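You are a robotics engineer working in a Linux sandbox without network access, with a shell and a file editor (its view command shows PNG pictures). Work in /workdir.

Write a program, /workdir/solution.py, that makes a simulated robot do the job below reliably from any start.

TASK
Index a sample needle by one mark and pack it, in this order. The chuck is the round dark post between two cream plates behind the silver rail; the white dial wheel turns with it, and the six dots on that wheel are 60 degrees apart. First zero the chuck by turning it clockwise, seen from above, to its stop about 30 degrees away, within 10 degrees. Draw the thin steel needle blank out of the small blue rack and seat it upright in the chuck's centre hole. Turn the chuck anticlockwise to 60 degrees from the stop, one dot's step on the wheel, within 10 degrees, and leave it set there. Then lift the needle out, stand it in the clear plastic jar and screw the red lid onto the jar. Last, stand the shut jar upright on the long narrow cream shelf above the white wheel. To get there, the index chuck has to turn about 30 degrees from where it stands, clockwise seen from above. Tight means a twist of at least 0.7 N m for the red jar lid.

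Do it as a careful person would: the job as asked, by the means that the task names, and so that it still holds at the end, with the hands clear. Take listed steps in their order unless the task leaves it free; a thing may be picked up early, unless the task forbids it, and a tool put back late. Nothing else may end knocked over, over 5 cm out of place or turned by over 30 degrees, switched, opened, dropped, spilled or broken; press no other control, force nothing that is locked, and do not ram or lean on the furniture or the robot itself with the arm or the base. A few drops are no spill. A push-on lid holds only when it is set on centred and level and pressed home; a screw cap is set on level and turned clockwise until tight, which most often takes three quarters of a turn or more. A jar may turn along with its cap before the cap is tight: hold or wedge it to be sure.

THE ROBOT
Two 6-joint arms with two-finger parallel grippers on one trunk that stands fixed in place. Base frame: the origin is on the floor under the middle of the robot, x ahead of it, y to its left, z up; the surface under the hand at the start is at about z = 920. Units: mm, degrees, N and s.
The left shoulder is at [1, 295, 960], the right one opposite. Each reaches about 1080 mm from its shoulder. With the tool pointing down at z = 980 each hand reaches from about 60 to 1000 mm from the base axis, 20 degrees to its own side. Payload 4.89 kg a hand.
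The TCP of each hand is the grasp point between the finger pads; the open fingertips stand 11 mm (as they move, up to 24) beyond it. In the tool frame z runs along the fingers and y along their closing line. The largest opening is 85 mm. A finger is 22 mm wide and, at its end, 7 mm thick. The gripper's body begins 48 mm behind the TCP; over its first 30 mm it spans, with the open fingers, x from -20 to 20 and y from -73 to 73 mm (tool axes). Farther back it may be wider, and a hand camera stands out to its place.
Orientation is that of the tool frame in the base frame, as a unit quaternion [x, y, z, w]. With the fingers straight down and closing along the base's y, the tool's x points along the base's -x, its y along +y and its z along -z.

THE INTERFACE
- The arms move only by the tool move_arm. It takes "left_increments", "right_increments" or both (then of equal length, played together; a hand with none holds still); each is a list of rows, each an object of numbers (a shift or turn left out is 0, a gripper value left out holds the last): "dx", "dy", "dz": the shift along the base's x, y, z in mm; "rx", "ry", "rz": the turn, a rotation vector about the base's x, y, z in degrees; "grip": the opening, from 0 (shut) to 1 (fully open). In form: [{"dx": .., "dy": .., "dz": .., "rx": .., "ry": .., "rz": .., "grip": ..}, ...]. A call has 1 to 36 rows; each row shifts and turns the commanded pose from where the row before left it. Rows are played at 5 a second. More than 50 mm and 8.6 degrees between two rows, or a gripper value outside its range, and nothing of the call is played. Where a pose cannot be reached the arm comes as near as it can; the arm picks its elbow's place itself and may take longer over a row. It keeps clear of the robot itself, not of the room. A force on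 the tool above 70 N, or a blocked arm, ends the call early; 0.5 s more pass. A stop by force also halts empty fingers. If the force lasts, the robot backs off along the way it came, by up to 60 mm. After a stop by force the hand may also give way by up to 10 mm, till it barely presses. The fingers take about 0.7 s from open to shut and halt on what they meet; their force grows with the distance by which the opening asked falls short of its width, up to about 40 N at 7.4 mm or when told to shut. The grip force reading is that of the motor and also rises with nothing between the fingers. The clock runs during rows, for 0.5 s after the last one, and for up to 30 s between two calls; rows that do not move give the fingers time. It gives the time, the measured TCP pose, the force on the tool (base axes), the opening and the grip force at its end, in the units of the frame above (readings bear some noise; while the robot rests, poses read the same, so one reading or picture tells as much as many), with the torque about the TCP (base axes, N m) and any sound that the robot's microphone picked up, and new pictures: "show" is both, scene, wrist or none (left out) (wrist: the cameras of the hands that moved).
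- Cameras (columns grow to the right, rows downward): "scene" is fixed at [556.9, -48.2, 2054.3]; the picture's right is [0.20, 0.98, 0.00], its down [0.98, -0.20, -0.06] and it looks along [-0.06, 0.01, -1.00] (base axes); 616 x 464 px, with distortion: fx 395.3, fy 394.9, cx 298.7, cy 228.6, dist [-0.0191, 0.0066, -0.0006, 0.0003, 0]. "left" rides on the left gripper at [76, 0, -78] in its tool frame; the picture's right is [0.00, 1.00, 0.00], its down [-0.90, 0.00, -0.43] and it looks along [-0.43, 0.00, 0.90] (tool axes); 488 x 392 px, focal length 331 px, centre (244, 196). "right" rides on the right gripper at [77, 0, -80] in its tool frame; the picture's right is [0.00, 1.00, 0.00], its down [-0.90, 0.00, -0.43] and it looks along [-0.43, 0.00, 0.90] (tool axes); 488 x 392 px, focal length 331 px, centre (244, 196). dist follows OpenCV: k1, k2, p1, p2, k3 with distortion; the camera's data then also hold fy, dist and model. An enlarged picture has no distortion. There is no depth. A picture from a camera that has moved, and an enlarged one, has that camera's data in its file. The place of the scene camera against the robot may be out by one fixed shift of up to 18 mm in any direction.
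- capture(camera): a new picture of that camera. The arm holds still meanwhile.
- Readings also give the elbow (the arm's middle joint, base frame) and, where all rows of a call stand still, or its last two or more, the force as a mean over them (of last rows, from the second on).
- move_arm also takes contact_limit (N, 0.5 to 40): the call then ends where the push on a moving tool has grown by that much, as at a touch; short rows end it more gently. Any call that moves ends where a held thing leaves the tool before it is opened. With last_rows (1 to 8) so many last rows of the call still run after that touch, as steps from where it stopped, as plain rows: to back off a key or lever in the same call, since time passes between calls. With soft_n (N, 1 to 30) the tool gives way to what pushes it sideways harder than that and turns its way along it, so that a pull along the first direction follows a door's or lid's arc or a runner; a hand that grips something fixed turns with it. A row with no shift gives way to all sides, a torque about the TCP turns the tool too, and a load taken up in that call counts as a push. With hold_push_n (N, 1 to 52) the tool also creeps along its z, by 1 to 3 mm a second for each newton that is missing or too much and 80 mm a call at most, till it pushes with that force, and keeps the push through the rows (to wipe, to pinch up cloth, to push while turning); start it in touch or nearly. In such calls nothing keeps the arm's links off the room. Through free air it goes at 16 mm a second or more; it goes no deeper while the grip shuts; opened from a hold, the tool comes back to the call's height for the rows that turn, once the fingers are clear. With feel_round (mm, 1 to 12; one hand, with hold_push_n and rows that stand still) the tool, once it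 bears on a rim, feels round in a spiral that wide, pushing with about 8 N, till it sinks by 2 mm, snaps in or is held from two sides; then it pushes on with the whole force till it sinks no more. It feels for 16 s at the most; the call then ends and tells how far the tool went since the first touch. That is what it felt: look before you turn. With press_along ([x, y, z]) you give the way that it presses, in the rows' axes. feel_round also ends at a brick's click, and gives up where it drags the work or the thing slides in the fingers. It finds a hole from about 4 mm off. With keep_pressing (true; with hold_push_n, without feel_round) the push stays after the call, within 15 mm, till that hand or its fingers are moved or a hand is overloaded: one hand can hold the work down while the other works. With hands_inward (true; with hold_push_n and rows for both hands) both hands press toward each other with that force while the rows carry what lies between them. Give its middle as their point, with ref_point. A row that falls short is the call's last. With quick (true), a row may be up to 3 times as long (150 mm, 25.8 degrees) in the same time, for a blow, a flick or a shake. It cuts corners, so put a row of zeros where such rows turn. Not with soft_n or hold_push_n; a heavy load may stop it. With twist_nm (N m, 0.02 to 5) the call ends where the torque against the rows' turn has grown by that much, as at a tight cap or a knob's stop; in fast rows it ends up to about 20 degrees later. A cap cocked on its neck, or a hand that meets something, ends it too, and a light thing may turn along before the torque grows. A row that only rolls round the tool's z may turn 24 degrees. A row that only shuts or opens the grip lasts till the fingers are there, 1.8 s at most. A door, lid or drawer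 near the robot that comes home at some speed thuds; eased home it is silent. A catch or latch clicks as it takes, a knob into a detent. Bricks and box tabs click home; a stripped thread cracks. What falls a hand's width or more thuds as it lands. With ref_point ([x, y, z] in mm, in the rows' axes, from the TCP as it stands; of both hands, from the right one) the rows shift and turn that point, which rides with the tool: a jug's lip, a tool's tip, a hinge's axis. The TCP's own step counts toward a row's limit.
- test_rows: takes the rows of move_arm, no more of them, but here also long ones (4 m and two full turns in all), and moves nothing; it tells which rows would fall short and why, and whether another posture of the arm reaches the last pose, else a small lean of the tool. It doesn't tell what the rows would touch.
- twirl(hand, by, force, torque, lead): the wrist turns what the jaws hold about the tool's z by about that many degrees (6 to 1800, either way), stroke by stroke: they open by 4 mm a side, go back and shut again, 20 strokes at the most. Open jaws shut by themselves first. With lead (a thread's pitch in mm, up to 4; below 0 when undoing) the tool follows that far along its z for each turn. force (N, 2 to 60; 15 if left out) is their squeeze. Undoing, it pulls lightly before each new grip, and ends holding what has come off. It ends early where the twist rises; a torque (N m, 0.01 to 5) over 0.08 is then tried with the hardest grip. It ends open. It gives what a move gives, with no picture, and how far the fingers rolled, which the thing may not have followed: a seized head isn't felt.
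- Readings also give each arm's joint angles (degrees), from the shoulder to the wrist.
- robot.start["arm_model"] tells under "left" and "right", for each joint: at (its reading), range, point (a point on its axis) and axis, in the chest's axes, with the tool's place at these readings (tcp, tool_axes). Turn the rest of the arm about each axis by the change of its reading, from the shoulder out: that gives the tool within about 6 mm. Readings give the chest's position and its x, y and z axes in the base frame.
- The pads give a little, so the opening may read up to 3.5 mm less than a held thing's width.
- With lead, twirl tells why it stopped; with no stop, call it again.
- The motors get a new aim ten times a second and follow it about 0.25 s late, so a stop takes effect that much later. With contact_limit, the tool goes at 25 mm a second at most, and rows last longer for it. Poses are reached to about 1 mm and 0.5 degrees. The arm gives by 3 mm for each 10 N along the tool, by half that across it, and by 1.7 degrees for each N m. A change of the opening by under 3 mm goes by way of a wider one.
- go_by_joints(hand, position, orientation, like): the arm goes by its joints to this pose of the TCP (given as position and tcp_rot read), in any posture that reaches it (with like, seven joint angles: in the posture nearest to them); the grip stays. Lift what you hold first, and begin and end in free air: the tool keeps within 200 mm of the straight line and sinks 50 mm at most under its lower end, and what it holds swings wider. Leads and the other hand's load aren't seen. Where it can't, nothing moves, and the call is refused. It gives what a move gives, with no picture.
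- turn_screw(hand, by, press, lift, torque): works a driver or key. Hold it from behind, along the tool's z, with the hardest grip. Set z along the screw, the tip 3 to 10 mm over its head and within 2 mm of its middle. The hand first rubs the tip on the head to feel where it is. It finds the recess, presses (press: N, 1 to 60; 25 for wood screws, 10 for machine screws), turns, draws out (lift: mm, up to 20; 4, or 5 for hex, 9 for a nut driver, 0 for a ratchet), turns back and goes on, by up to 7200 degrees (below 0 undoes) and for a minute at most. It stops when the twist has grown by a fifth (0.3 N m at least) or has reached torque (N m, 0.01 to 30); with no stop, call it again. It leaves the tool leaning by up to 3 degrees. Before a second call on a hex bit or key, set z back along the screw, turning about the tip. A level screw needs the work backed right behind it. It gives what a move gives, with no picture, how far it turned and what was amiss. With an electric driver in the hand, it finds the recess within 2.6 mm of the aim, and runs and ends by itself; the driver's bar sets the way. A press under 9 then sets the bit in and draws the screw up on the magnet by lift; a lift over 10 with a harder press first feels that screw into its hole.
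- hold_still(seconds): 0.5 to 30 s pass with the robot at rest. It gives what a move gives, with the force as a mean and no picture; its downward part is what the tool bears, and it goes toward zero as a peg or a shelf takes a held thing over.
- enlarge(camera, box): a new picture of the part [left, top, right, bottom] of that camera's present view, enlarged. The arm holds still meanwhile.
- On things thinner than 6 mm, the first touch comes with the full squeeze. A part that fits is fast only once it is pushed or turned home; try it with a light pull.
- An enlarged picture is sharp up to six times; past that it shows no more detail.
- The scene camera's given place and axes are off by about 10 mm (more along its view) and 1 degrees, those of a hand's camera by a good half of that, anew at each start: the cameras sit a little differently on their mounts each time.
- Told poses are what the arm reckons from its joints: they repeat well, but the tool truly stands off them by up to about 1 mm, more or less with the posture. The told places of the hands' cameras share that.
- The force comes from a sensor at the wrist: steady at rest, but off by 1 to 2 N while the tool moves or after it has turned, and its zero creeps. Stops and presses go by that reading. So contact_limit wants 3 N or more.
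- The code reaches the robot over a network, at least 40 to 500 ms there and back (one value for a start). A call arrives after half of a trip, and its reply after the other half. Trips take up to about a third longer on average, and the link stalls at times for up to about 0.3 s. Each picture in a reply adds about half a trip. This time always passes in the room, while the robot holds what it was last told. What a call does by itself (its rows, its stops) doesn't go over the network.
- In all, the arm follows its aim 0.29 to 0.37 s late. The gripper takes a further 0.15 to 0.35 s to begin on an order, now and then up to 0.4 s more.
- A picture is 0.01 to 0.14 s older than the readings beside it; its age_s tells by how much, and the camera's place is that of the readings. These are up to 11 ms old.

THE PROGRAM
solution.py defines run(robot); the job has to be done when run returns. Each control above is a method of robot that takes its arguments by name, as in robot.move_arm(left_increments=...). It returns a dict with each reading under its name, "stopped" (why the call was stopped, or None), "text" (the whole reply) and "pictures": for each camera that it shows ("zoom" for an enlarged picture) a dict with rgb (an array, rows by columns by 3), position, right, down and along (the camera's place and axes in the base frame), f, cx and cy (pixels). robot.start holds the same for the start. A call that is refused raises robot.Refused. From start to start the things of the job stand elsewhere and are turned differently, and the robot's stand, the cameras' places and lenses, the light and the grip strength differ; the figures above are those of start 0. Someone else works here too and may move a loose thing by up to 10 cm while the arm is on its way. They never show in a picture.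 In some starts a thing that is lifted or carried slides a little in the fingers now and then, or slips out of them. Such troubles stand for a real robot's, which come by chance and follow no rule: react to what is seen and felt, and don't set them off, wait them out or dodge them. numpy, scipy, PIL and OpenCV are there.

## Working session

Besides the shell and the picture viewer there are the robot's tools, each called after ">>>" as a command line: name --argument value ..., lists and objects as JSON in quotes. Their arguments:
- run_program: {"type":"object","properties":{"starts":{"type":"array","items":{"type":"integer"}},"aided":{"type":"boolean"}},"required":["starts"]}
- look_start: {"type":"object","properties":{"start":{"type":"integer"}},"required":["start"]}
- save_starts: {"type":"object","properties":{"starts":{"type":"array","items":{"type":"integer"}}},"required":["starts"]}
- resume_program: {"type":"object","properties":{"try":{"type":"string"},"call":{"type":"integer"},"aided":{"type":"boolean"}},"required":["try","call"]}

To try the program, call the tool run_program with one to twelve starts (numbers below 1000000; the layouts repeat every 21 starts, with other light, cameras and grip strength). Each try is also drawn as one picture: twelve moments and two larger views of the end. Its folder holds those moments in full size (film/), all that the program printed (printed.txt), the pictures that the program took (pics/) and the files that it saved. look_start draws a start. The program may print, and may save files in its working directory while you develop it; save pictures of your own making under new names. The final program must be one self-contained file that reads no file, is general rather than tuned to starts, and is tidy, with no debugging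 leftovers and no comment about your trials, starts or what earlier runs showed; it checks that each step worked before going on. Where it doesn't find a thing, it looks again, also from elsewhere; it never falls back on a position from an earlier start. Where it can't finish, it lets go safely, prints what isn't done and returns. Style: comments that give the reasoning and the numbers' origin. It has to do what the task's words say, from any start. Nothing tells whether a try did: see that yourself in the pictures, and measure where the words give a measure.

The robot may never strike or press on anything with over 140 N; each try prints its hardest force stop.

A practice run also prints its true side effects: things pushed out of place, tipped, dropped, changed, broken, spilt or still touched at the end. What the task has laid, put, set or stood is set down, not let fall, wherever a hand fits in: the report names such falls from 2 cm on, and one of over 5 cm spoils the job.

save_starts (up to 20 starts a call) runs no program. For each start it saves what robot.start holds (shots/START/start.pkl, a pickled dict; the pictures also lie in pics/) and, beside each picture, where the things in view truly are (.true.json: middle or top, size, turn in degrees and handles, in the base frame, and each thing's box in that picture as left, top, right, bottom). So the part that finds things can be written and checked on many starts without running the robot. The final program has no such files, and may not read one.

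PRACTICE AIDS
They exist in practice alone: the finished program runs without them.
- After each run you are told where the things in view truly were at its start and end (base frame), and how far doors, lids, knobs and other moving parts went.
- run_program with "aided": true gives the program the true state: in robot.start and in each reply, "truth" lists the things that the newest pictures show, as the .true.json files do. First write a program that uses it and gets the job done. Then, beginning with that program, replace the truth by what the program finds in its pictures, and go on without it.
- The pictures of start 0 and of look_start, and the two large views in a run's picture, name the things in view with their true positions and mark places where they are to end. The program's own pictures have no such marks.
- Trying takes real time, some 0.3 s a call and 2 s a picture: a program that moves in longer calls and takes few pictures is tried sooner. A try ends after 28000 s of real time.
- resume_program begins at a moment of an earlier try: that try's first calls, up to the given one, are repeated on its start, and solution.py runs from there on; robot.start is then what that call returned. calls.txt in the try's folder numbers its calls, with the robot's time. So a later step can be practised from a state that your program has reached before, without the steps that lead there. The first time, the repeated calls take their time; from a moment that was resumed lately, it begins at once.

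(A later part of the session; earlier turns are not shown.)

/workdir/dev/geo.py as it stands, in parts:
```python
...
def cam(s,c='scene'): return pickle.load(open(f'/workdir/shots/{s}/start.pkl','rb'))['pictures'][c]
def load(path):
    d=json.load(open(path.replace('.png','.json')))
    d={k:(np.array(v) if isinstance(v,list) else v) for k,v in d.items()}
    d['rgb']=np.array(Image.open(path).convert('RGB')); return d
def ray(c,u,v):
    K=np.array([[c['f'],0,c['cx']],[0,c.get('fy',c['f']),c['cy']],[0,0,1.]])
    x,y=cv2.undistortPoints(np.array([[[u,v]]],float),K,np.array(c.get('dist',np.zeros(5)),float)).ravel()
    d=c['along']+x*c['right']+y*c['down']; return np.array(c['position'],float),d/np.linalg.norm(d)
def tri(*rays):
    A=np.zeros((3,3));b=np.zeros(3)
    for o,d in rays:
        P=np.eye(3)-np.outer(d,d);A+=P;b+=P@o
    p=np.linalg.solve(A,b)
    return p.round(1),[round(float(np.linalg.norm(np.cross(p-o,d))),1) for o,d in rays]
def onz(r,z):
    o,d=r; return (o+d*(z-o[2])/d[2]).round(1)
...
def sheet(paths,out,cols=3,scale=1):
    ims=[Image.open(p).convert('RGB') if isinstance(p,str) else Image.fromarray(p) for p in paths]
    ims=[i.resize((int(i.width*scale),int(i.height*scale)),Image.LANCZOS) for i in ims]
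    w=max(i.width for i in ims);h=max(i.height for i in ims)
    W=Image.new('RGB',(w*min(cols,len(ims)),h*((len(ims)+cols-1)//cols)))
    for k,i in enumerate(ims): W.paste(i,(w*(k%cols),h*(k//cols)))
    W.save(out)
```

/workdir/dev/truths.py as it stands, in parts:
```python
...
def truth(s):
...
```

View /workdir/dev/m.png

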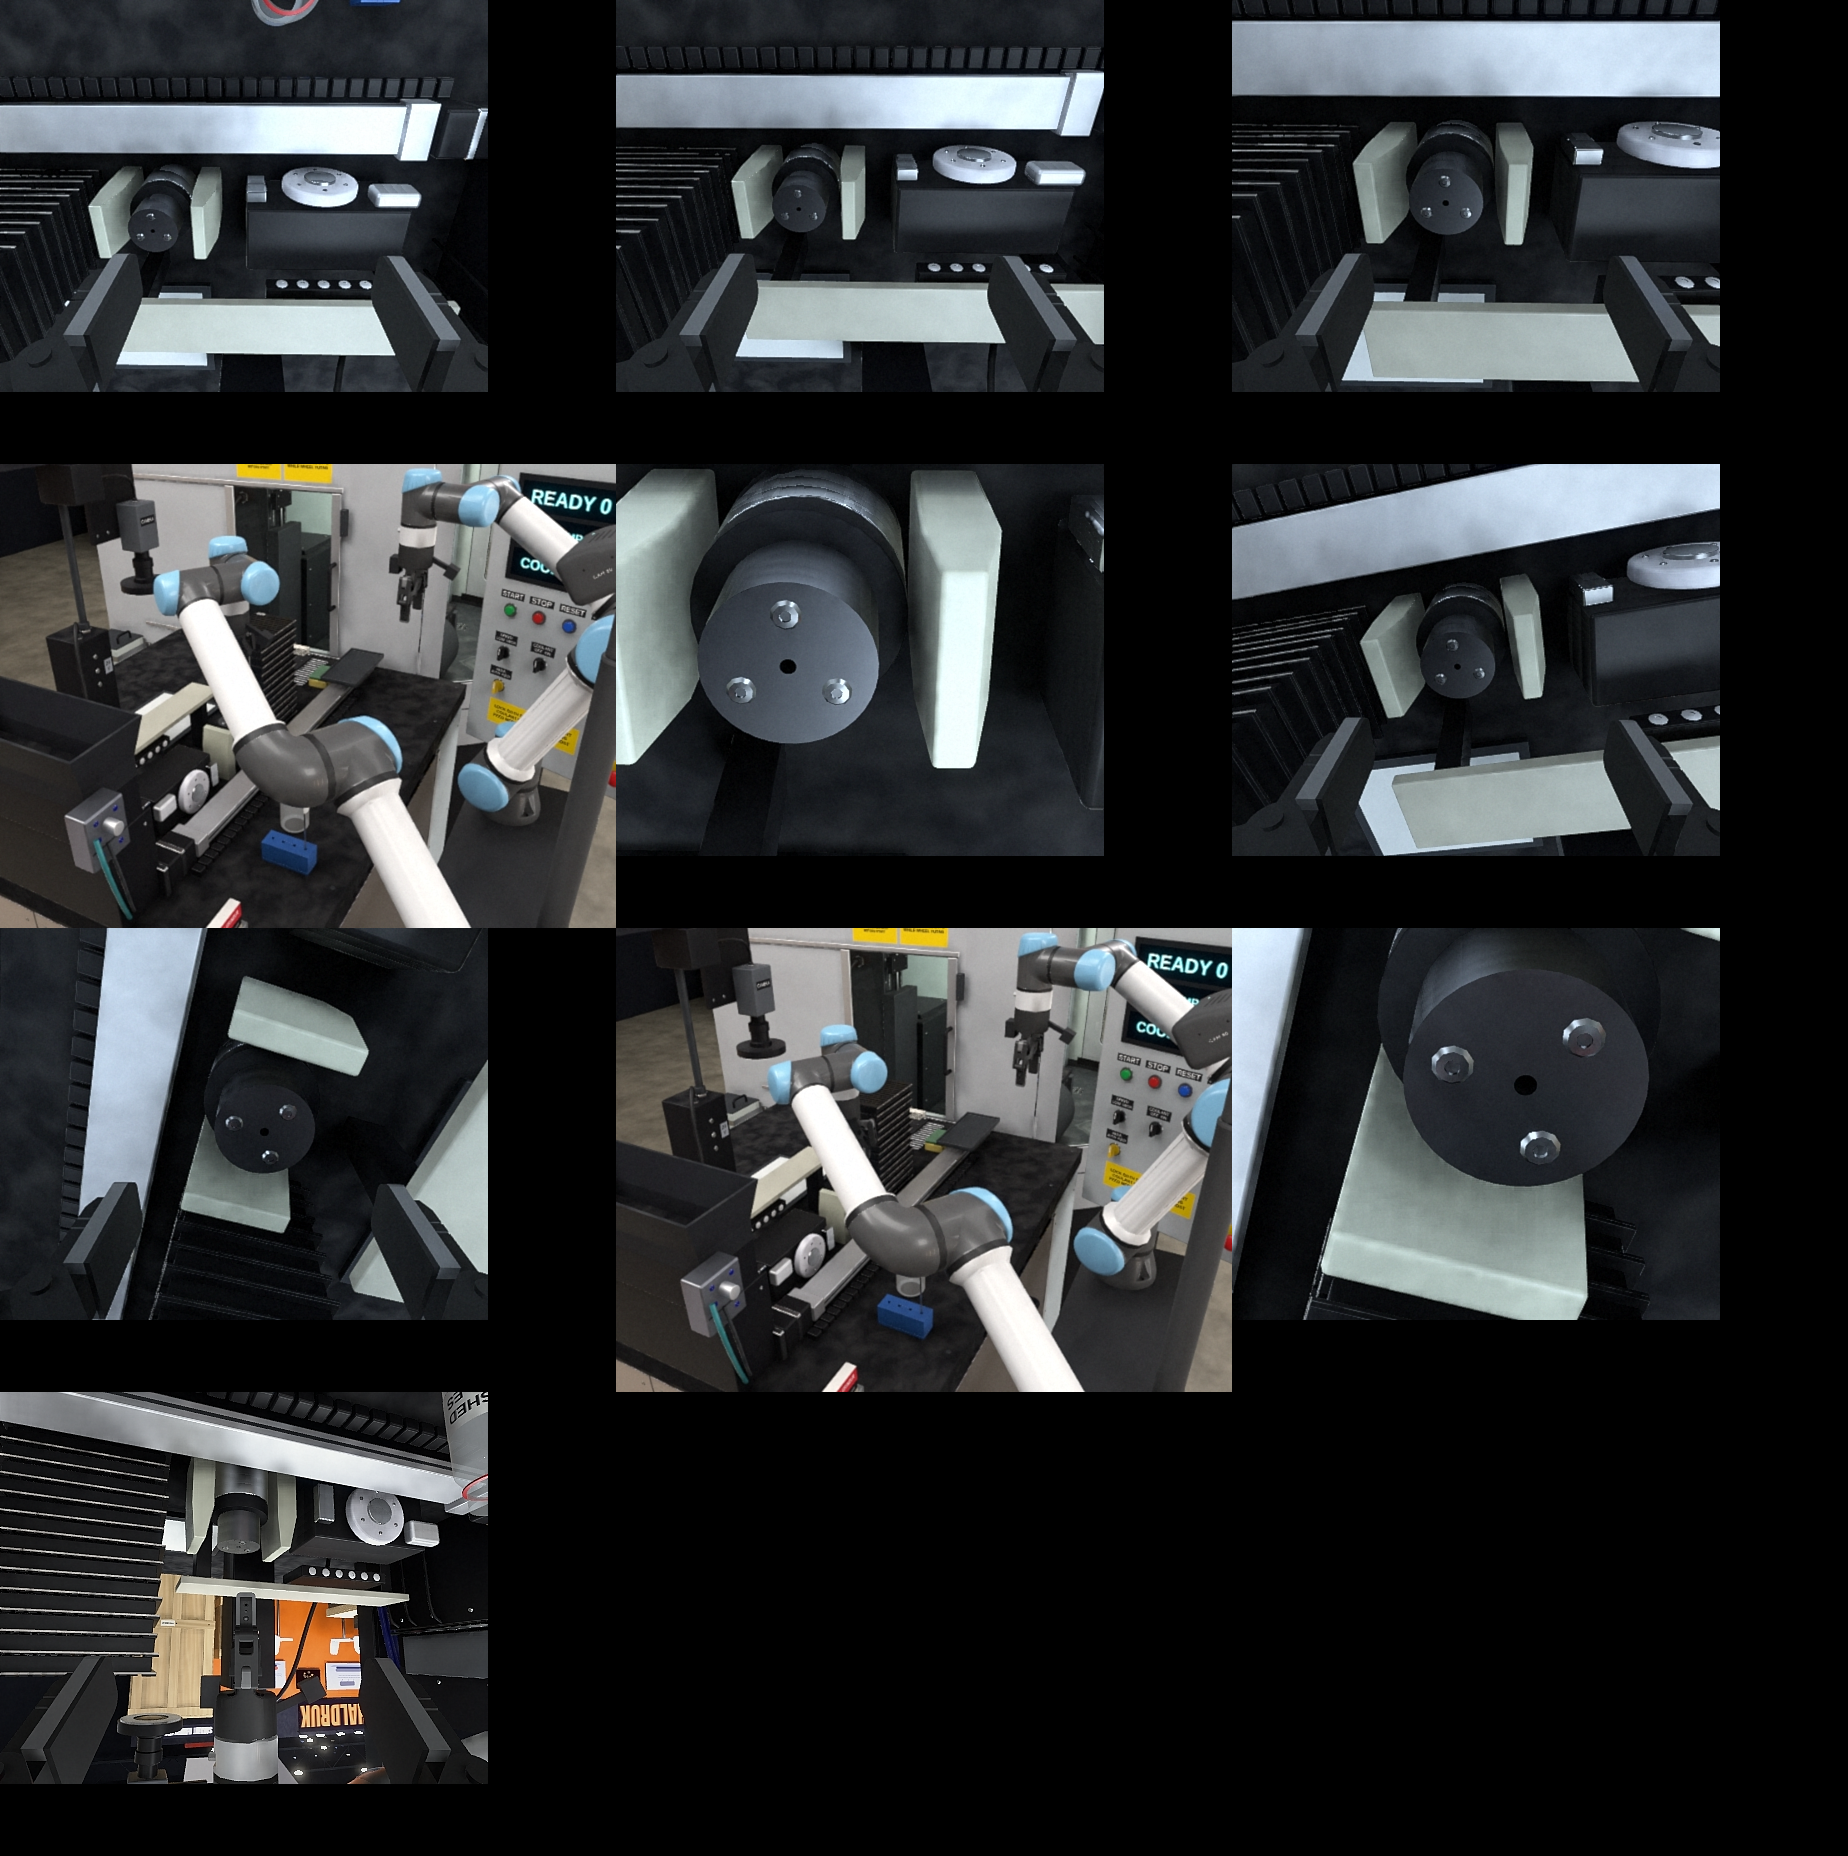

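```bash
cd /workdir/dev; python3 -c "
from geo import *
P='/workdir/runs/003_start12/pics/'
a=load(P+'001_left.png');b=load(P+'003_left.png');c=load(P+'005_left.png');z=load(P+'006_zoom.png');e=load(P+'009_left.png');z2=load(P+'010_zoom.png');r=load(P+'011_right.png')
print('hole',tri(ray(z,788-616,666.5-464),ray(z2,1525.5-1232,1085-928),ray(a,153,231)))
print('screw',tri(ray(z,784.5-616,616-464),ray(z2,1452-1232,1066-928)))
print('screw',tri(ray(z,837-616,693-464),ray(z2,1585-1232,1040-928)))
print('screw',tri(ray(z,741-616,692-464),ray(z2,1540-1232,1152-928)))
for u,v in [(1403,1080),(1648,1080),(1522,969),(1530,1186),(1514,1085),(1537,1085)]: print('rim',onz(ray(z2,u-1232,v-928),1030))
print('plate L top outer near',tri(ray(z,987-616,573-464),ray(e,238,1015-928),ray(a,209,206)))
print('plate L top inner near',tri(ray(z,943-616,573-464),ray(e,228,1034-928),ray(a,194,206)))
print('plate L top inner far',tri(ray(z,934-616,767-464),ray(e,361,1076-928),ray(a,191,258)))
print('plate L top outer far',tri(ray(z,975-616,767-464),ray(e,369,1052-928),ray(a,204,258)))
print('plate R top outer near',tri(ray(c,1353-1232,162),ray(e,181,1209-928),ray(a,89,205)))
print('plate R top outer far',tri(ray(c,1366-1232,242),ray(e,286,1232-928),ray(a,99,256)))
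print('housing top near-right',tri(ray(a,246,203),ray(c,1573-1232,175),ray(r,315,1548-1392)))
print('housing top far-right',tri(ray(a,247,268),ray(c,1567-1232,260),ray(b,898-616,250)))
print('rail top near edge',onz(ray(a,200,104),965),onz(ray(a,200,152),965),onz(ray(c,200,21),965),onz(ray(c,200,96),965),onz(ray(r,200,1460-1392),965),'chain',onz(ray(a,200,79),930),onz(ray(b,200,47),930))
print('wheel',[ (ray(a,u,186)[0]+ray(a,u,186)[1]*(655-ray(a,u,186)[0][0])/ray(a,u,186)[1][0]).round() for u in (282,358)])
print('shelf corner',tri(ray(c,1364-1232,309),ray(r,176,1584-1392)))
print('ring',tri(ray(r,149,1725-1392),ray(cam(1),102,78),ray(cam(12),143,120),ray(cam(11),606,108)))
print(r['position'],r['along'])
im=Image.open(P+'011_right.png').rotate(180).crop((140,0,360,340)).resize((880,1360),Image.LANCZOS)
im2=Image.open(P+'005_scene.png').crop((370,0,510,180)).resize((840,1080),Image.LANCZOS)
sheet([np.array(im),np.array(im2)],'m.png',2,0.7)
"
```

```text
hole (array([ 687.4, -128.5, 1029.1]), [2.1, 5.8, 3.8])
screw (array([ 669.1, -129.1, 1034.1]), [3.6, 3.6])
screw (array([ 695.3, -113. , 1036.5]), [3.9, 3.9])
screw (array([ 694.9, -143.6, 1037.1]), [3.9, 3.9])
rim [ 662.  -140.9 1030. ]
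rim [ 718.6 -123.8 1030. ]
rim [ 680.6 -105.8 1030. ]
rim [ 701.1 -161.2 1030. ]
rim [ 688.  -134.5 1030. ]
rim [ 693.4 -132.9 1030. ]
plate L top outer near (array([ 655.5,  -66. , 1025.4]), [2.2, 9.2, 7.1])
plate L top inner near (array([ 653.6,  -79.5, 1028.9]), [1.6, 5.7, 4.3])
plate L top inner far (array([ 723.3,  -81.9, 1034. ]), [3.9, 5.5, 3.6])
plate L top outer far (array([ 722.3,  -67.8, 1034.6]), [3.5, 5.6, 3.1])
plate R top outer near (array([ 652.1, -195.2, 1032.9]), [1.8, 6.2, 4.5])
plate R top outer far (array([ 723.6, -196.7, 1031. ]), [1.7, 6.2, 4.5])
housing top near-right (array([ 656.5,  -27.7, 1034.2]), [14.6, 4.8, 10.0])
housing top far-right (array([761.2, -13.5, 999.4]), [1.8, 2.3, 3.4])
rail top near edge [551.  -70.7 965. ] [609.3 -74.  965. ] [ 556.  -138.7  965. ] [ 614. -142.  965.] [ 615.2 -204.4  965. ] chain [527.  -73.6 930. ] [ 526.6 -109.6  930. ]
wheel [array([655.,  30., 965.]), array([655., 129., 965.])]
shelf corner (array([ 764.6, -202.1, 1072.4]), [12.2, 12.2])
ring (array([ 970.5, -209.9, 1307.1]), [24.0, 16.5, 28.8, 14.8])
[ 273.4 -253.  1186.7] [ 0.9376  0.2802 -0.2058]
```

View /workdir/dev/m.png

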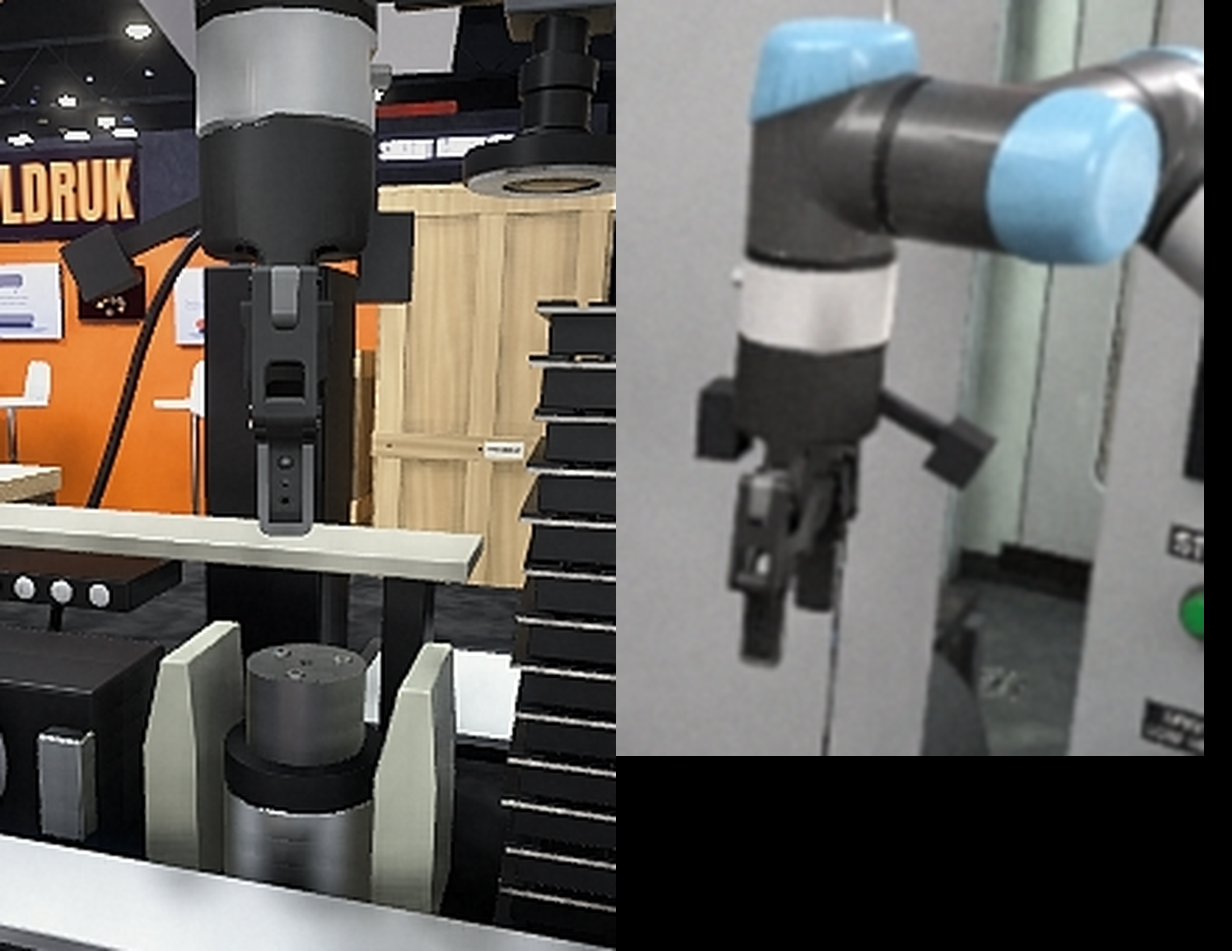

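```bash
cd /workdir/dev; cat > kin.py <<'E'
"""offline kinematics + rough clearance model"""
import pickle,numpy as np
from scipy.spatial.transform import Rotation as Rot
from scipy.optimize import least_squares
M=pickle.load(open('/workdir/shots/0/start.pkl','rb'))['arm_model']
CH=np.array([0,0,960.])
def frame(z,x):
    z=np.array(z,float);z/=np.linalg.norm(z);x=np.array(x,float);x=x-z*(x@z);x/=np.linalg.norm(x)
    return np.c_[x,np.cross(z,x),z]
DOWN=frame([0,0,-1],[-1,0,0])
def Rz(a): return Rot.from_euler('z',a,degrees=True).as_matrix()
def Ry(a): return Rot.from_euler('y',a,degrees=True).as_matrix()
def tool(yaw=0,lean=0,roll=0): return Rz(yaw)@Ry(-lean)@DOWN@Rz(roll)
def fk(h,q,all=False):
    m=M[h];R=np.eye(3);t=np.zeros(3);pts=[];axs=[]
    for i in range(7):
        p=np.array(m['point'][i]);a=np.array(m['axis'][i])
        pts.append(R@p+t+CH);axs.append(R@a)
        Ri=Rot.from_rotvec(a*np.radians(q[i]-m['at'][i])).as_matrix()
        t=t+R@(p-Ri@p);R=R@Ri
    P=R@np.array(m['tcp'])+t+CH;T=R@np.array(m['tool_axes']).T
    return (P,T,pts,axs) if all else (P,T)
IDX=[0,1,3,4,5,6]
def ik(h,P,T,q0=None):
    q0=np.array(M[h]['at'] if q0 is None else q0,float)
    rg=np.array(M[h]['range'])[IDX]
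    def res(x):
        q=q0.copy();q[IDX]=x;p,t=fk(h,q)
        return np.r_[p-P,300*Rot.from_matrix(t@T.T).as_rotvec()]
    s=least_squares(res,np.clip(q0[IDX],rg[:,0]+.1,rg[:,1]-.1),bounds=(rg[:,0],rg[:,1]),max_nfev=60)
    q=q0.copy();q[IDX]=s.x;return q,np.linalg.norm(s.fun)
def seg(a,b,r,n,name): return [(a+(b-a)*s,r,name) for s in np.linspace(0,1,n)]
def spheres(h,q,opening=85):
    P,T,p,a=fk(h,q,True);S=[]
    lat=(p[4]-p[5]);lat/=np.linalg.norm(lat)
    S+=seg(p[1],p[3]-lat*131,58,8,'upper')+seg(p[3]-lat*150,p[3],60,3,'elbow')+seg(p[3],p[4],42,12,'fore')
    w2=P-T[:,2]*242;d=(w2-p[5])/100
    S+=seg(p[4]+lat*25,p[5],44,5,'w1')+seg(p[5]-d*25,w2,44,4,'w2')+seg(w2-T[:,2]*25,P-T[:,2]*140,42,5,'w3')
    L=[]
    for z in (-70,-90,-110,-130):
        for an in np.arange(0,360,30): L.append(((37.5*np.cos(np.radians(an)),37.5*np.sin(np.radians(an)),z),'body'))
    for y in (-15,15):
        for x,z in [(65,-85),(90,-73),(103,-98),(78,-111)]: L.append(((x,y,z),'cam'))
    for y in (-20,0,20):
        for z in (-68,-90,-110): L.append(((-58,y,z),'box'))
    o=opening/2;tip=11+13*np.sqrt(max(0,1-(opening/85)**2))
    for s in (-1,1):
        for x in (-1,1):
            for xx,yy,zz in [(11,o+7,tip),(11,o+8,tip-12),(11,o+10,tip-25),(13,o+14,tip-38),(14,o+31,tip-48),(14,o+31,tip-56),(14,68,-85)]: L.append(((x*xx,s*yy,zz),'finger'))
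    S+=[(P+T@np.array(v),0,n) for v,n in L]
    return S
def world(c):
    x,y=c[0]-685,c[1]+133
    B={'table':(260,1300,-900,400,800,920),'rail':(552,615,-700,230,920,968),'plateL':(650,720,-83,-63,920,1032),'plateR':(650,720,-203,-183,920,1032),
     'pallets':(649,773,-414,-230,920,1207),'shelf':(760,840,-190,210,1064,1078),'housing':(670,765,-20,170,920,1005),'wheel':(650,672,20,116,930,1022),
     'hopper':(555,880,265,480,1150,1330),'hopperlow':(560,880,235,480,920,1150),'knobbox':(500,560,370,470,1130,1250),'ring':(900,1030,-270,-140,1285,1600),'post':(950,1090,-60,40,920,1230),'card':(383,417,297,393,920,990)}
    return {k:(np.array(v[0::2])+[x,y,0],np.array(v[1::2])+[x,y,0]) for k,v in B.items()}
def clear(S,W,n=3):
    out={}
    for k,(lo,hi) in W.items():
        for p,r,nm in S:
            d=np.linalg.norm(np.maximum(0,np.maximum(lo-p,p-hi)))-r
            if d<out.get((k,nm),1e9): out[(k,nm)]=d
    return [(k[0]+'/'+k[1],int(v)) for k,v in sorted(out.items(),key=lambda kv:kv[1])[:n]]
def mutual(S1,S2):
    return min((int(np.linalg.norm(p-q)-r-s),a,b) for p,r,a in S1 for q,s,b in S2)
E
cat > k1.py <<'E'
from kin import *
np.set_printoptions(precision=0,suppress=True)
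for c in [(685,-133),(685,-183),(735,-183)]:
    W=world(c);print(c)
    for lean in (40,):
        for yaw in (-50,-35,-20,0,20,35):
            q,e=ik('right',np.r_[c,1024],tool(yaw,lean));print(' R chuck',lean,yaw,q,round(e),clear(spheres('right',q,70),W,4))
    for yaw in (-90,-45,0,45):
        q,e=ik('right',np.r_[c,1110],tool(yaw,0));print(' R needle',yaw,q,round(e),clear(spheres('right',q,30),W,3))
    for dy in (60,143):
      for yaw in (-40,-20):
        q,e=ik('left',np.r_[c[0]+115,c[1]+dy,1165],tool(yaw,82,180),[30,20,0,80,0,-90,0]);print(' L shelf',dy,yaw,q,round(e),clear(spheres('left',q,60),W,3))
E
python3 k1.py; python3 -c "
from geo import *
print('pole',tri(ray(cam(9),93,160),ray(cam(10),870-616,141),ray(cam(13),797-616,647-464),ray(cam(14),1323-1232,607-464)))
print('table edge',onz(ray(cam(1,'right'),244,33),920),onz(ray(cam(9,'right'),244,419-392),920),onz(ray(cam(1,'left'),948-488,25),920))"
```

```text
(685, -133)
 R chuck 40 -50 [ 26.  27.   0.  86. 124. 129.  72.] 0 [('plateL/finger', 1), ('plateR/finger', 7), ('plateL/body', 24), ('shelf/finger', 30)]
 R chuck 40 -35 [ 25.  23.   0.  94. 140. 124.  53.] 0 [('plateL/finger', 0), ('plateR/finger', 3), ('plateL/body', 27), ('plateL/cam', 44)]
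 R chuck 40 -20 [ 22.  21.   0. 100. 153. 116.  35.] 0 [('plateL/finger', 0), ('plateR/finger', 3), ('plateL/body', 34), ('pallets/finger', 37)]
 R chuck 40 0 [ 17.  18.   0. 106. 162. 101.  13.] 0 [('plateL/finger', 0), ('plateR/finger', 0), ('pallets/finger', 30), ('plateR/body', 45)]
 R chuck 40 20 [ 11.  16.   0. 109. 164.  85.  -7.] 0 [('plateR/finger', 0), ('plateL/finger', 3), ('pallets/finger', 10), ('plateR/body', 34)]
 R chuck 40 35 [  7.  15.   0. 109. 161.  73. -22.] 0 [('plateR/finger', 0), ('pallets/finger', 3), ('plateL/finger', 3), ('pallets/w3', 17)]
 R needle -90 [ 13.  25.   0.  63.  89.  90. 103.] 0 [('pallets/box', 38), ('shelf/finger', 53), ('pallets/body', 59)]
 R needle -45 [13. 25.  0. 63. 89. 90. 58.] 0 [('pallets/finger', 39), ('pallets/box', 41), ('shelf/finger', 52)]
 R needle 0 [13. 25.  0. 63. 89. 90. 13.] 0 [('pallets/finger', 29), ('pallets/body', 59), ('plateR/finger', 61)]
 R needle 45 [ 13.  25.   0.  63.  89.  90. -32.] 0 [('pallets/cam', 28), ('pallets/finger', 39), ('shelf/finger', 52)]
 L shelf 60 -40 [ 19.  38.   0.  52.  -9. -70.  -3.] 0 [('hopper/fore', -14), ('hopper/w1', 1), ('shelf/box', 39)]
 L shelf 60 -20 [ 27.  39.   0.  50.  -9. -97.   1.] 0 [('shelf/box', 45), ('hopper/fore', 50), ('shelf/body', 66)]
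 L shelf 143 -40 [ 12.  32.   0.  62.  -5. -62.  -4.] 0 [('hopper/w1', -44), ('hopper/fore', -42), ('hopperlow/w3', 33)]
 L shelf 143 -20 [ 20.  31.   0.  63.  -4. -90.  -0.] 0 [('hopper/w1', -9), ('hopper/fore', -9), ('shelf/box', 45)]
(685, -183)
 R chuck 40 -50 [ 22.  23.   0.  92. 130. 128.  67.] 0 [('plateL/finger', 1), ('plateR/finger', 7), ('plateL/body', 24), ('shelf/finger', 30)]
 R chuck 40 -35 [ 20.  20.   0.  99. 145. 122.  48.] 0 [('plateL/finger', 0), ('plateR/finger', 3), ('plateL/body', 27), ('plateL/cam', 44)]
 R chuck 40 -20 [ 17.  18.   0. 105. 156. 113.  30.] 0 [('plateL/finger', 0), ('plateR/finger', 3), ('plateL/body', 34), ('pallets/finger', 37)]
 R chuck 40 0 [ 12.  15.   0. 110. 164.  98.   9.] 0 [('plateL/finger', 0), ('plateR/finger', 0), ('pallets/finger', 30), ('plateR/body', 45)]
 R chuck 40 20 [  6.  13.   0. 112. 165.  81. -11.] 0 [('plateR/finger', 0), ('plateL/finger', 3), ('pallets/finger', 10), ('plateR/body', 34)]
 R chuck 40 35 [  2.  13.   0. 111. 159.  69. -27.] 0 [('plateR/finger', 0), ('pallets/finger', 3), ('plateL/finger', 3), ('pallets/w3', 17)]
 R needle -90 [ 9. 23.  0. 68. 90. 90. 99.] 0 [('pallets/box', 38), ('shelf/finger', 53), ('pallets/body', 59)]
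 R needle -45 [ 9. 23.  0. 68. 90. 90. 54.] 0 [('pallets/finger', 39), ('pallets/box', 41), ('shelf/finger', 52)]
 R needle 0 [ 9. 23.  0. 68. 90. 90.  9.] 0 [('pallets/finger', 29), ('pallets/body', 59), ('plateR/finger', 61)]
 R needle 45 [  9.  23.   0.  68.  90.  90. -36.] 0 [('pallets/cam', 28), ('pallets/finger', 39), ('shelf/finger', 52)]
 L shelf 60 -40 [ 24.  43.   0.  43. -12. -74.  -2.] 0 [('hopper/fore', -24), ('hopper/w1', 6), ('shelf/box', 39)]
 L shelf 60 -20 [  31.   45.    0.   39.  -14. -101.    2.] 0 [('hopper/fore', 42), ('shelf/box', 45), ('shelf/body', 66)]
 L shelf 143 -40 [ 17.  35.   0.  56.  -7. -67.  -3.] 0 [('hopper/w1', -44), ('hopper/fore', -42), ('knobbox/fore', 22)]
 L shelf 143 -20 [ 24.  35.   0.  56.  -7. -94.   1.] 0 [('hopper/fore', -18), ('hopper/w1', -4), ('shelf/box', 45)]
(735, -183)
 R chuck 40 -50 [ 20.  29.   0.  84. 128. 127.  65.] 0 [('plateL/finger', 1), ('plateR/finger', 7), ('plateL/body', 24), ('shelf/finger', 30)]
 R chuck 40 -35 [ 19.  26.   0.  91. 143. 121.  46.] 0 [('plateL/finger', 0), ('plateR/finger', 3), ('plateL/body', 27), ('plateL/cam', 44)]
 R chuck 40 -20 [ 16.  23.   0.  97. 154. 112.  29.] 0 [('plateL/finger', 0), ('plateR/finger', 3), ('plateL/body', 34), ('pallets/finger', 37)]
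 R chuck 40 0 [ 11.  20.   0. 102. 162.  97.   8.] 0 [('plateL/finger', 0), ('plateR/finger', 0), ('pallets/finger', 30), ('plateR/body', 45)]
 R chuck 40 20 [  5.  19.   0. 104. 162.  81. -11.] 0 [('plateR/finger', 0), ('plateL/finger', 3), ('pallets/finger', 10), ('plateR/body', 34)]
 R chuck 40 35 [  1.  19.   0. 103. 157.  69. -27.] 0 [('plateR/finger', 0), ('pallets/finger', 3), ('plateL/finger', 3), ('pallets/w3', 17)]
 R needle -90 [ 9. 30.  0. 57. 87. 90. 99.] 0 [('pallets/box', 38), ('shelf/finger', 53), ('pallets/body', 59)]
 R needle -45 [ 9. 30.  0. 57. 87. 90. 54.] 0 [('pallets/finger', 39), ('pallets/box', 41), ('shelf/finger', 52)]
 R needle 0 [ 9. 30.  0. 57. 87. 90.  9.] 0 [('pallets/finger', 29), ('pallets/body', 59), ('plateR/finger', 61)]
 R needle 45 [  9.  30.   0.  57.  87.  90. -36.] 0 [('pallets/cam', 28), ('pallets/finger', 39), ('shelf/finger', 52)]
 L shelf 60 -40 [ 22.  53.   0.  25. -20. -72.  -3.] 0 [('hopper/fore', -21), ('hopper/w1', 4), ('shelf/box', 39)]
 L shelf 60 -20 [ 29.  56.   0.  20. -23. -99.   1.] 0 [('shelf/box', 45), ('hopper/fore', 47), ('shelf/body', 66)]
 L shelf 143 -40 [ 15.  43.   0.  43. -13. -66.  -4.] 0 [('hopper/w1', -44), ('hopper/fore', -42), ('knobbox/fore', 11)]
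 L shelf 143 -20 [ 22.  43.   0.  43. -12. -92.   0.] 0 [('hopper/fore', -15), ('hopper/w1', -6), ('shelf/box', 45)]
pole (array([-118.6,   22.3,  724.8]), [19.1, 14.6, 14.6, 19.3])
table edge [ 267.8 -160.2  920. ] [ 272.6 -140.1  920. ] [266.2 407.  920. ]
```

```bash
cd /workdir/dev; cat > lib.py <<'E'
import numpy as np, cv2
from scipy.spatial.transform import Rotation as Rot
def turn(axis,deg): return Rot.from_rotvec(np.array(axis,float)*deg,degrees=True).as_matrix()
X,Y,Z=np.eye(3)
DOWN=np.diag([-1.,1,-1])
def tool(yaw=0,lean=0,roll=0): return turn(Z,yaw)@turn(Y,-lean)@DOWN@turn(Z,roll)
np.set_printoptions(precision=2,suppress=True,linewidth=200)
class Rig:
    def __init__(s,robot):
        s.robot=robot;s.state=robot.start;s.truth={};s.note(robot.start)
    def note(s,r):
        for t in r.get('truth',[]) or []: s.truth[t['name']]=t
    def call(s,name,**k):
        r=getattr(s.robot,name)(**k);s.note(r)
        if 'left_position' in r: s.state=r
        return r
KNOWN=('t','stopped','text','truth','pictures','chest position','chest axes')
class Hand:
    def __init__(s,rig,side): s.rig=rig;s.side=side
    def get(s,k): return np.array(s.rig.state[f'{s.side}_{k}'],float)
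    @property
    def p(s): return s.get('position')
    @property
    def R(s): return Rot.from_quat(s.get('tcp_rot')).as_matrix()
    def log(s,tag,r):
        extra={k:v for k,v in r.items() if k not in KNOWN and not k.startswith(('left_','right_')) and 'joints allow' not in k}
        print(f"{r.get('t')} {s.side[0]} {tag} p{s.p} F{s.get('wrist_force')} M{s.get('moment')} o{s.get('opening')} g{s.get('grip_force')} q{s.get('joint angles').round()} {r['stopped'] or ''} {extra or ''}")
    def rows(s,rows,tag='',**k):
        r=s.rig.call('move_arm',**{s.side+'_increments':rows},**k);s.log(tag,r);return r
    def go(s,p=None,R=None,opening=None,step=35,deg=7,rest=1,**k):
        p=s.p if p is None else np.array(p,float);R=s.R if R is None else R
        d=p-s.p;w=Rot.from_matrix(R@s.R.T).as_rotvec(degrees=True)
        n=min(34,int(max(np.linalg.norm(d)/step,np.linalg.norm(w)/deg))+1)
        rows=[dict(zip(['dx','dy','dz','rx','ry','rz'],map(float,np.r_[d,w]/n))) for i in range(n)]+[{'dx':0}]*rest
        if opening is not None: rows[0]['grip']=opening/85
        return s.rows(rows,f'go{p}',**k)
    def grip(s,o,**k): return s.rows([{'grip':o/85},{'dx':0},{'dx':0}],f'grip{o}',**k)
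    def zoom(s,p,mm):
        c=s.p+s.R@[77,0,-80];q=s.R.T@(np.array(p)-c);z=q@[-.431,0,.902]
        u=244+331*q[1]/z;v=196+331*(q@[-.902,0,-.431])/z;h=331*mm/z/2;w=h*488/392
        box=[int(max(0,u-w)),int(max(0,v-h)),int(min(488,u+w)),int(min(392,v+h))]
        return s.rig.call('enlarge',camera=s.side,box=box)
E
cat > /workdir/solution.py <<'E'
import sys; sys.path.insert(0,'/workdir/dev')
from lib import *
def run(robot):
    rig=Rig(robot);L=Hand(rig,'left');R=Hand(rig,'right');T=rig.truth
    C=np.array(T['index chuck']['centre']);C[2]=1030
    r=rig.call('go_by_joints',hand='left',position=[330,330,1300],orientation=list(Rot.from_matrix(tool(-30,75,180)).as_quat()),like=[30,-30,0,110,0,-90,0]);L.log('flip',r)
    R.go(C+[-100,20,170],tool(0,0),show='both')
    R.go(C+[0,10,90],tool(-70,0),opening=70);R.zoom(C,75)
    R.go(C+[-10,0,90],tool(0,0));R.zoom(C,75)
    def pose(yaw,up=0):
        Rm=tool(yaw,45);return C+[0,0,-10+up]-Rm@[11,0,20],Rm
    R.go(*pose(-15,50));R.zoom(C,75)
    R.go(*pose(-15,15))
    R.go(*pose(-15),step=3,contact_limit=6,show='both')
    R.grip(0,show='both')
    rig.call('enlarge',camera='scene',box=[180,210,300,306])
    for i in range(5):
        r=R.rows([{'rz':-2}]*4+[{'dx':0}]*2,'cw',ref_point=list(C-[0,0,5]-R.p),twist_nm=0.8,show='wrist');print(T['index chuck']['now'])
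        if r['stopped']:break
    R.grip(70)
    R.go(R.p+[0,0,50]);R.zoom(C,75);print(T['index chuck']['now'])
    N=np.array(T['needle blank']['centre'])
    R.go(C+[-100,0,170],tool(0,0))
    R.go([N[0],N[1],1170],tool(0,0),show='wrist',opening=40)
    R.go([N[0]+30,N[1],1110],tool(0,0),show='wrist');R.zoom(N+[0,0,20],80)
    R.go([N[0],N[1]+30,1110],tool(80,0),show='wrist');R.zoom(N+[0,0,20],80)
    R.go([N[0]-10,N[1],1090],tool(0,25),show='wrist');R.zoom(N+[0,0,20],100)
E
```

```text
(no output)
```

>>> run_program --starts '[12]' --aided true

```text
start 12: the program crashed; ended at 0 s after 1 calls; force stops 0; side effects: none; picture: runs/004_start12/film.png
truly, at the start (base frame, mm): index chuck middle [685.0, -133.0, 1006.0], turned to 30.0 degrees (shut 0.0, open 240.0); needle blank middle [366.0, 111.0, 986.0], turned -90.0 degrees; index chuck bore top [685.0, -133.0, 1000.0], turned -60.0 degrees; needle jar middle [441.0, 9.0, 994.0], turned -31.0 degrees; narrow feed shelf top [800.0, 10.0, 1078.0], turned -90.0 degrees; blue needle rack middle [400.0, 113.0, 942.0], turned 0.0 degrees; red jar lid middle [380.0, -150.0, 927.0], turned -90.0 degrees; needle pallet middle [711.0, -322.0, 1196.0], turned -90.0 degrees; white index wheel middle [654.0, 68.0, 975.0], turned to 30.0 degrees (shut 0.0, open 240.0); banded card pack middle [402.0, 345.0, 957.0], turned -90.0 degrees; needle pallet middle [710.0, -321.0, 1176.0], turned -90.0 degrees; needle pallet middle [711.0, -323.0, 1155.0], turned -89.0 degrees; card holder middle [400.0, 345.0, 950.0], turned -90.0 degrees; needle pallet middle [710.0, -322.0, 1135.0], turned -90.0 degrees; needle pallet middle [711.0, -321.0, 1114.0], turned -91.0 degrees; needle pallet middle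 [710.0, -323.0, 1094.0], turned -90.0 degrees
truly, at the end (base frame, mm): index chuck middle [685.0, -133.0, 1006.0], turned to 30.0 degrees (shut 0.0, open 240.0); needle blank middle [366.0, 111.0, 986.0], turned -90.0 degrees; index chuck bore top [685.0, -133.0, 1000.0], turned -60.0 degrees; needle jar middle [441.0, 9.0, 994.0], turned -31.0 degrees; narrow feed shelf top [800.0, 10.0, 1078.0], turned -90.0 degrees; blue needle rack middle [400.0, 113.0, 942.0], turned 0.0 degrees; red jar lid middle [380.0, -150.0, 927.0], turned -90.0 degrees; needle pallet middle [711.0, -322.0, 1196.0], turned -90.0 degrees; white index wheel middle [654.0, 68.0, 975.0], turned to 30.0 degrees (shut 0.0, open 240.0); banded card pack middle [402.0, 345.0, 957.0], turned -90.0 degrees; needle pallet middle [710.0, -321.0, 1176.0], turned -90.0 degrees; needle pallet middle [711.0, -323.0, 1155.0], turned -89.0 degrees; card holder middle [400.0, 345.0, 950.0], turned -90.0 degrees; needle pallet middle [710.0, -322.0, 1135.0], turned -90.0 degrees; needle pallet middle [711.0, -321.0, 1114.0], turned -91.0 degrees; needle pallet middle [710.0, -323.0, 1094.0], turned -90.0 degrees
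truly, parts that move: index chuck turns from 0 (shut) to 240 (open) degrees: 30 at the start, 30 to 30 on the way, 30 at the end; white index wheel turns from 0 (shut) to 240 (open) degrees: 30 at the start, 30 to 30 on the way, 30 at the end
Traceback (most recent call last):
  File "solution.py", line 6, in run
    r=rig.call('go_by_joints',hand='left',position=[330,330,1300],orientation=list(Rot.from_matrix(tool(-30,75,180)).as_quat()),like=[30,-30,0,110,0,-90,0]);L.log('flip',r)
  File "/workdir/dev/lib.py", line 14, in call
    r=getattr(s.robot,name)(**k);s.note(r)
Refused: it found no way there; nothing moved
```

```bash
cd /workdir/dev; python3 -c "
from kin import *
np.set_printoptions(precision=2,suppress=True)
q,e=ik('left',[330,300,1250],tool(-30,80,180),[30,-30,0,110,0,-90,0]);print(q,e)
q0,e=ik('left',[330,300,1280],tool(0,0));print(q0,e)
for s in np.linspace(0,1,9):
    P,T=fk('left',q0+(q-q0)*s);print(s,P,T[:,2])
q0=np.array(M['left']['at'])
for s in np.linspace(0,1,9):
    P,T=fk('left',q0+(q-q0)*s);print(s,P,T[:,2])
"
python3 - <<'E'
s=open('/workdir/solution.py').read()
a=s.index("    r=rig.call('go_by");b=s.index("    R.go(C+[-100,20")
s=s[:a]+'''    import kin
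    R.go([400,-280,1280])
    q0=L.get('joint angles');q,e=kin.ik('left',[330,300,1250],tool(-30,80,180),[30,-30,0,110,0,-90,0])
    for f in (.35,.7,1):
        qq=q0+(q-q0)*f;P,Tm=kin.fk('left',qq)
        try: r=rig.call('go_by_joints',hand='left',position=list(P),orientation=list(Rot.from_matrix(Tm).as_quat()),like=list(qq));L.log('flip',r)
        except robot.Refused as e: print('refused',f,e)
'''+s[b:]
open('/workdir/solution.py','w').write(s)
E
```

```text
[-54.94 -40.61   0.   120.48 -66.   -13.63 -55.59] 80.78535282739567
[ -3.   -25.83   0.    88.58  62.75  90.01  -3.  ] 7.647337131031057e-12
0.0 [ 330.  300. 1280.] [-0. -0. -1.]
0.125 [ 267.34  263.83 1247.38] [-0.26 -0.27 -0.93]
0.25 [ 224.56  217.78 1248.23] [-0.39 -0.57 -0.72]
0.375 [ 214.63  174.65 1271.68] [-0.35 -0.82 -0.45]
0.5 [ 238.69  148.34 1301.58] [-0.14 -0.97 -0.18]
0.625 [ 286.19  147.81 1321.57] [ 0.18 -0.98  0.01]
0.75 [ 339.33  172.92 1320.07] [ 0.5  -0.86  0.07]
0.875 [ 379.9   214.02 1293.72] [ 0.75 -0.66 -0.01]
1.0 [ 395.77  255.68 1248.23] [ 0.87 -0.45 -0.2 ]
0.0 [ 367.2  126.3 1278.8] [ 0. -0. -1.]
0.125 [ 298.27  159.57 1251.16] [-0.35 -0.14 -0.93]
0.25 [ 239.73  162.57 1255.55] [-0.57 -0.39 -0.72]
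0.375 [ 213.4   145.85 1281.14] [-0.58 -0.68 -0.45]
0.5 [ 227.41  128.8  1311.8 ] [-0.37 -0.91 -0.18]
0.625 [ 273.27  129.77 1331.19] [-0.01 -1.    0.01]
0.75 [ 330.52  156.93 1327.75] [ 0.39 -0.92  0.07]
0.875 [ 376.37  204.44 1298.18] [ 0.71 -0.7  -0.01]
1.0 [ 395.77  255.68 1248.23] [ 0.87 -0.45 -0.2 ]
```

>>> run_program --starts '[12]' --aided true

```text
start 12: the program ran to its end; ended at 53 s after 30 calls; force stops 0; side effects: none; picture: runs/005_start12/film.png
truly, at the start (base frame, mm): index chuck middle [685.0, -133.0, 1006.0], turned to 30.0 degrees (shut 0.0, open 240.0); needle blank middle [366.0, 111.0, 986.0], turned -90.0 degrees; index chuck bore top [685.0, -133.0, 1000.0], turned -60.0 degrees; needle jar middle [441.0, 9.0, 994.0], turned -31.0 degrees; narrow feed shelf top [800.0, 10.0, 1078.0], turned -90.0 degrees; blue needle rack middle [400.0, 113.0, 942.0], turned 0.0 degrees; red jar lid middle [380.0, -150.0, 927.0], turned -90.0 degrees; needle pallet middle [711.0, -322.0, 1196.0], turned -90.0 degrees; white index wheel middle [654.0, 68.0, 975.0], turned to 30.0 degrees (shut 0.0, open 240.0); banded card pack middle [402.0, 345.0, 957.0], turned -90.0 degrees; needle pallet middle [710.0, -321.0, 1176.0], turned -90.0 degrees; needle pallet middle [711.0, -323.0, 1155.0], turned -89.0 degrees; card holder middle [400.0, 345.0, 950.0], turned -90.0 degrees; needle pallet middle [710.0, -322.0, 1135.0], turned -90.0 degrees; needle pallet middle [711.0, -321.0, 1114.0], turned -91.0 degrees; needle pallet middle [710.0, -323.0, 1094.0], turned -90.0 degrees
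truly, at the end (base frame, mm): index chuck middle [685.0, -133.0, 1006.0], turned to 0.1 degrees (shut 0.0, open 240.0); needle blank middle [366.0, 111.0, 986.0], turned -90.0 degrees; needle jar middle [441.0, 9.0, 994.0], turned -31.0 degrees; narrow feed shelf top [800.0, 10.0, 1078.0], turned -90.0 degrees; blue needle rack middle [400.0, 113.0, 942.0], turned 0.0 degrees; banded card pack middle [402.0, 345.0, 957.0], turned -90.0 degrees; card holder middle [400.0, 345.0, 950.0], turned -90.0 degrees; red jar lid middle [380.0, -150.0, 927.0], turned -90.0 degrees; white index wheel middle [654.0, 68.0, 975.0], turned to 0.1 degrees (shut 0.0, open 240.0)
truly, parts that move: index chuck turns from 0 (shut) to 240 (open) degrees: 30 at the start, 0 to 30 on the way, 0.1 at the end; white index wheel turns from 0 (shut) to 240 (open) degrees: 30 at the start, 0 to 30 on the way, 0.1 at the end
 0. 100. 154. 115.  28.]  
21.1 r go[ 678.85 -131.35 1056.92] p[ 678.7 -131.2 1056.8] F[0.8 1.1 1.5] M[-0.05  0.28 -0.12] o70.5 g0.0 q[ 22.  18.   0. 103. 159. 116.  29.]  
22.5 r go[ 678.85 -131.35 1041.92] p[ 678.8 -131.6 1055.7] F[-0.1 -0.2 -0.6] M[-0.03 -0.07 -0.02] o69.9 g0.1 q[ 22.  18.   0. 103. 160. 115.  29.] stopped in row 4 (right hand): the force on the tool changed by as much as was asked; the commanded pose now lies on the row's line, as far along as the tool got {'stopped in row 4 (right hand)': "the force on the tool changed by as much as was asked; the commanded pose now lies on the row's line, as far along as the tool got"}
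24.7 r grip0 p[ 678.8 -131.7 1055.8] F[-0.1 -0.2 -0.6] M[ 0.   -0.09  0.05] o57.2 g35.5 q[ 23.  18.   0. 103. 159. 116.  28.]  
27.2 r cw p[ 678.8 -130.8 1055.7] F[-0.3 -0.4  0.6] M[ 0.01  0.1  -0.02] o57.2 g36.3 q[ 24.  20.   0. 100. 153. 122.  37.]  
22.1
29.3 r cw p[ 679.4 -130.  1055.6] F[-0.1  0.2  0. ] M[ 0.01 -0.03  0.01] o57.2 g35.5 q[ 26.  21.   0.  96. 146. 126.  47.]  
14.2
31.4 r cw p[ 680.  -129.2 1055.7] F[-0.1 -0.1  0.4] M[-0.13 -0.06 -0.07] o57.2 g35.7 q[ 27.  23.   0.  92. 136. 130.  58.]  
5.9
33.4 r cw p[ 680.6 -128.7 1055.7] F[-0.3 -0.5  0. ] M[0.09 0.09 0.  ] o57.2 g35.5 q[ 28.  24.   0.  88. 128. 133.  67.] stopped in row 6 (right hand): the torque grew by the amount asked; the commanded pose is now the measured one {'heard': 'click', 'stopped in row 6 (right hand)': 'the torque grew by the amount asked; the commanded pose is now the measured one'}
0.0
35.3 r grip70 p[ 680.6 -128.7 1055.7] F[0. 0. 0.] M[-0.01  0.02 -0.01] o69.9 g0.0 q[ 28.  24.   0.  88. 128. 132.  67.]  
36.7 r go[ 680.6 -128.7 1105.7] p[ 680.4 -128.7 1106.2] F[ 0.   0.1 -0.4] M[-0.05 -0.01 -0.02] o69.9 g0.1 q[ 28.  22.   0.  83. 122. 132.  67.]  
0.1
40.0 r go[ 585. -133. 1200.] p[ 585.6 -132.3 1200.1] F[ 0.4 -1.4 -0.8] M[ 0.23 -0.04  0.03] o69.9 g0.0 q[16. 13.  0. 67. 80. 90. 16.]  
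43.0 r go[ 366.  111. 1170.] p[ 365.2  110.6 1170.2] F[ 0.3 -1.8 -1. ] M[ 0.28 -0.05  0.04] o40.1 g0.0 q[48. 15.  0. 69. 84. 90. 48.]  
44.5 r go[ 396.  111. 1110.] p[ 395.8  110.6 1109.3] F[-0.1 -1.5 -0.5] M[ 0.24 -0.12  0.04] o40.1 g0.0 q[45. 17.  0. 75. 92. 90. 45.]  
48.3 r go[ 366.  141. 1110.] p[ 366.   140.9 1110.8] F[ 0.3 -2.  -0.4] M[ 0.43 -0.15  0.07] o40.1 g0.1 q[ 49.  18.   0.  73.  91.  90. -31.]  
52.1 r go[ 356.  111. 1090.] p[ 356.3  110.4 1090.2] F[ 0.6 -0.7 -0.1] M[0.1  0.   0.08] o40.1 g0.0 q[ 56.  10.   0.  94. 119. 110.  54.]
```

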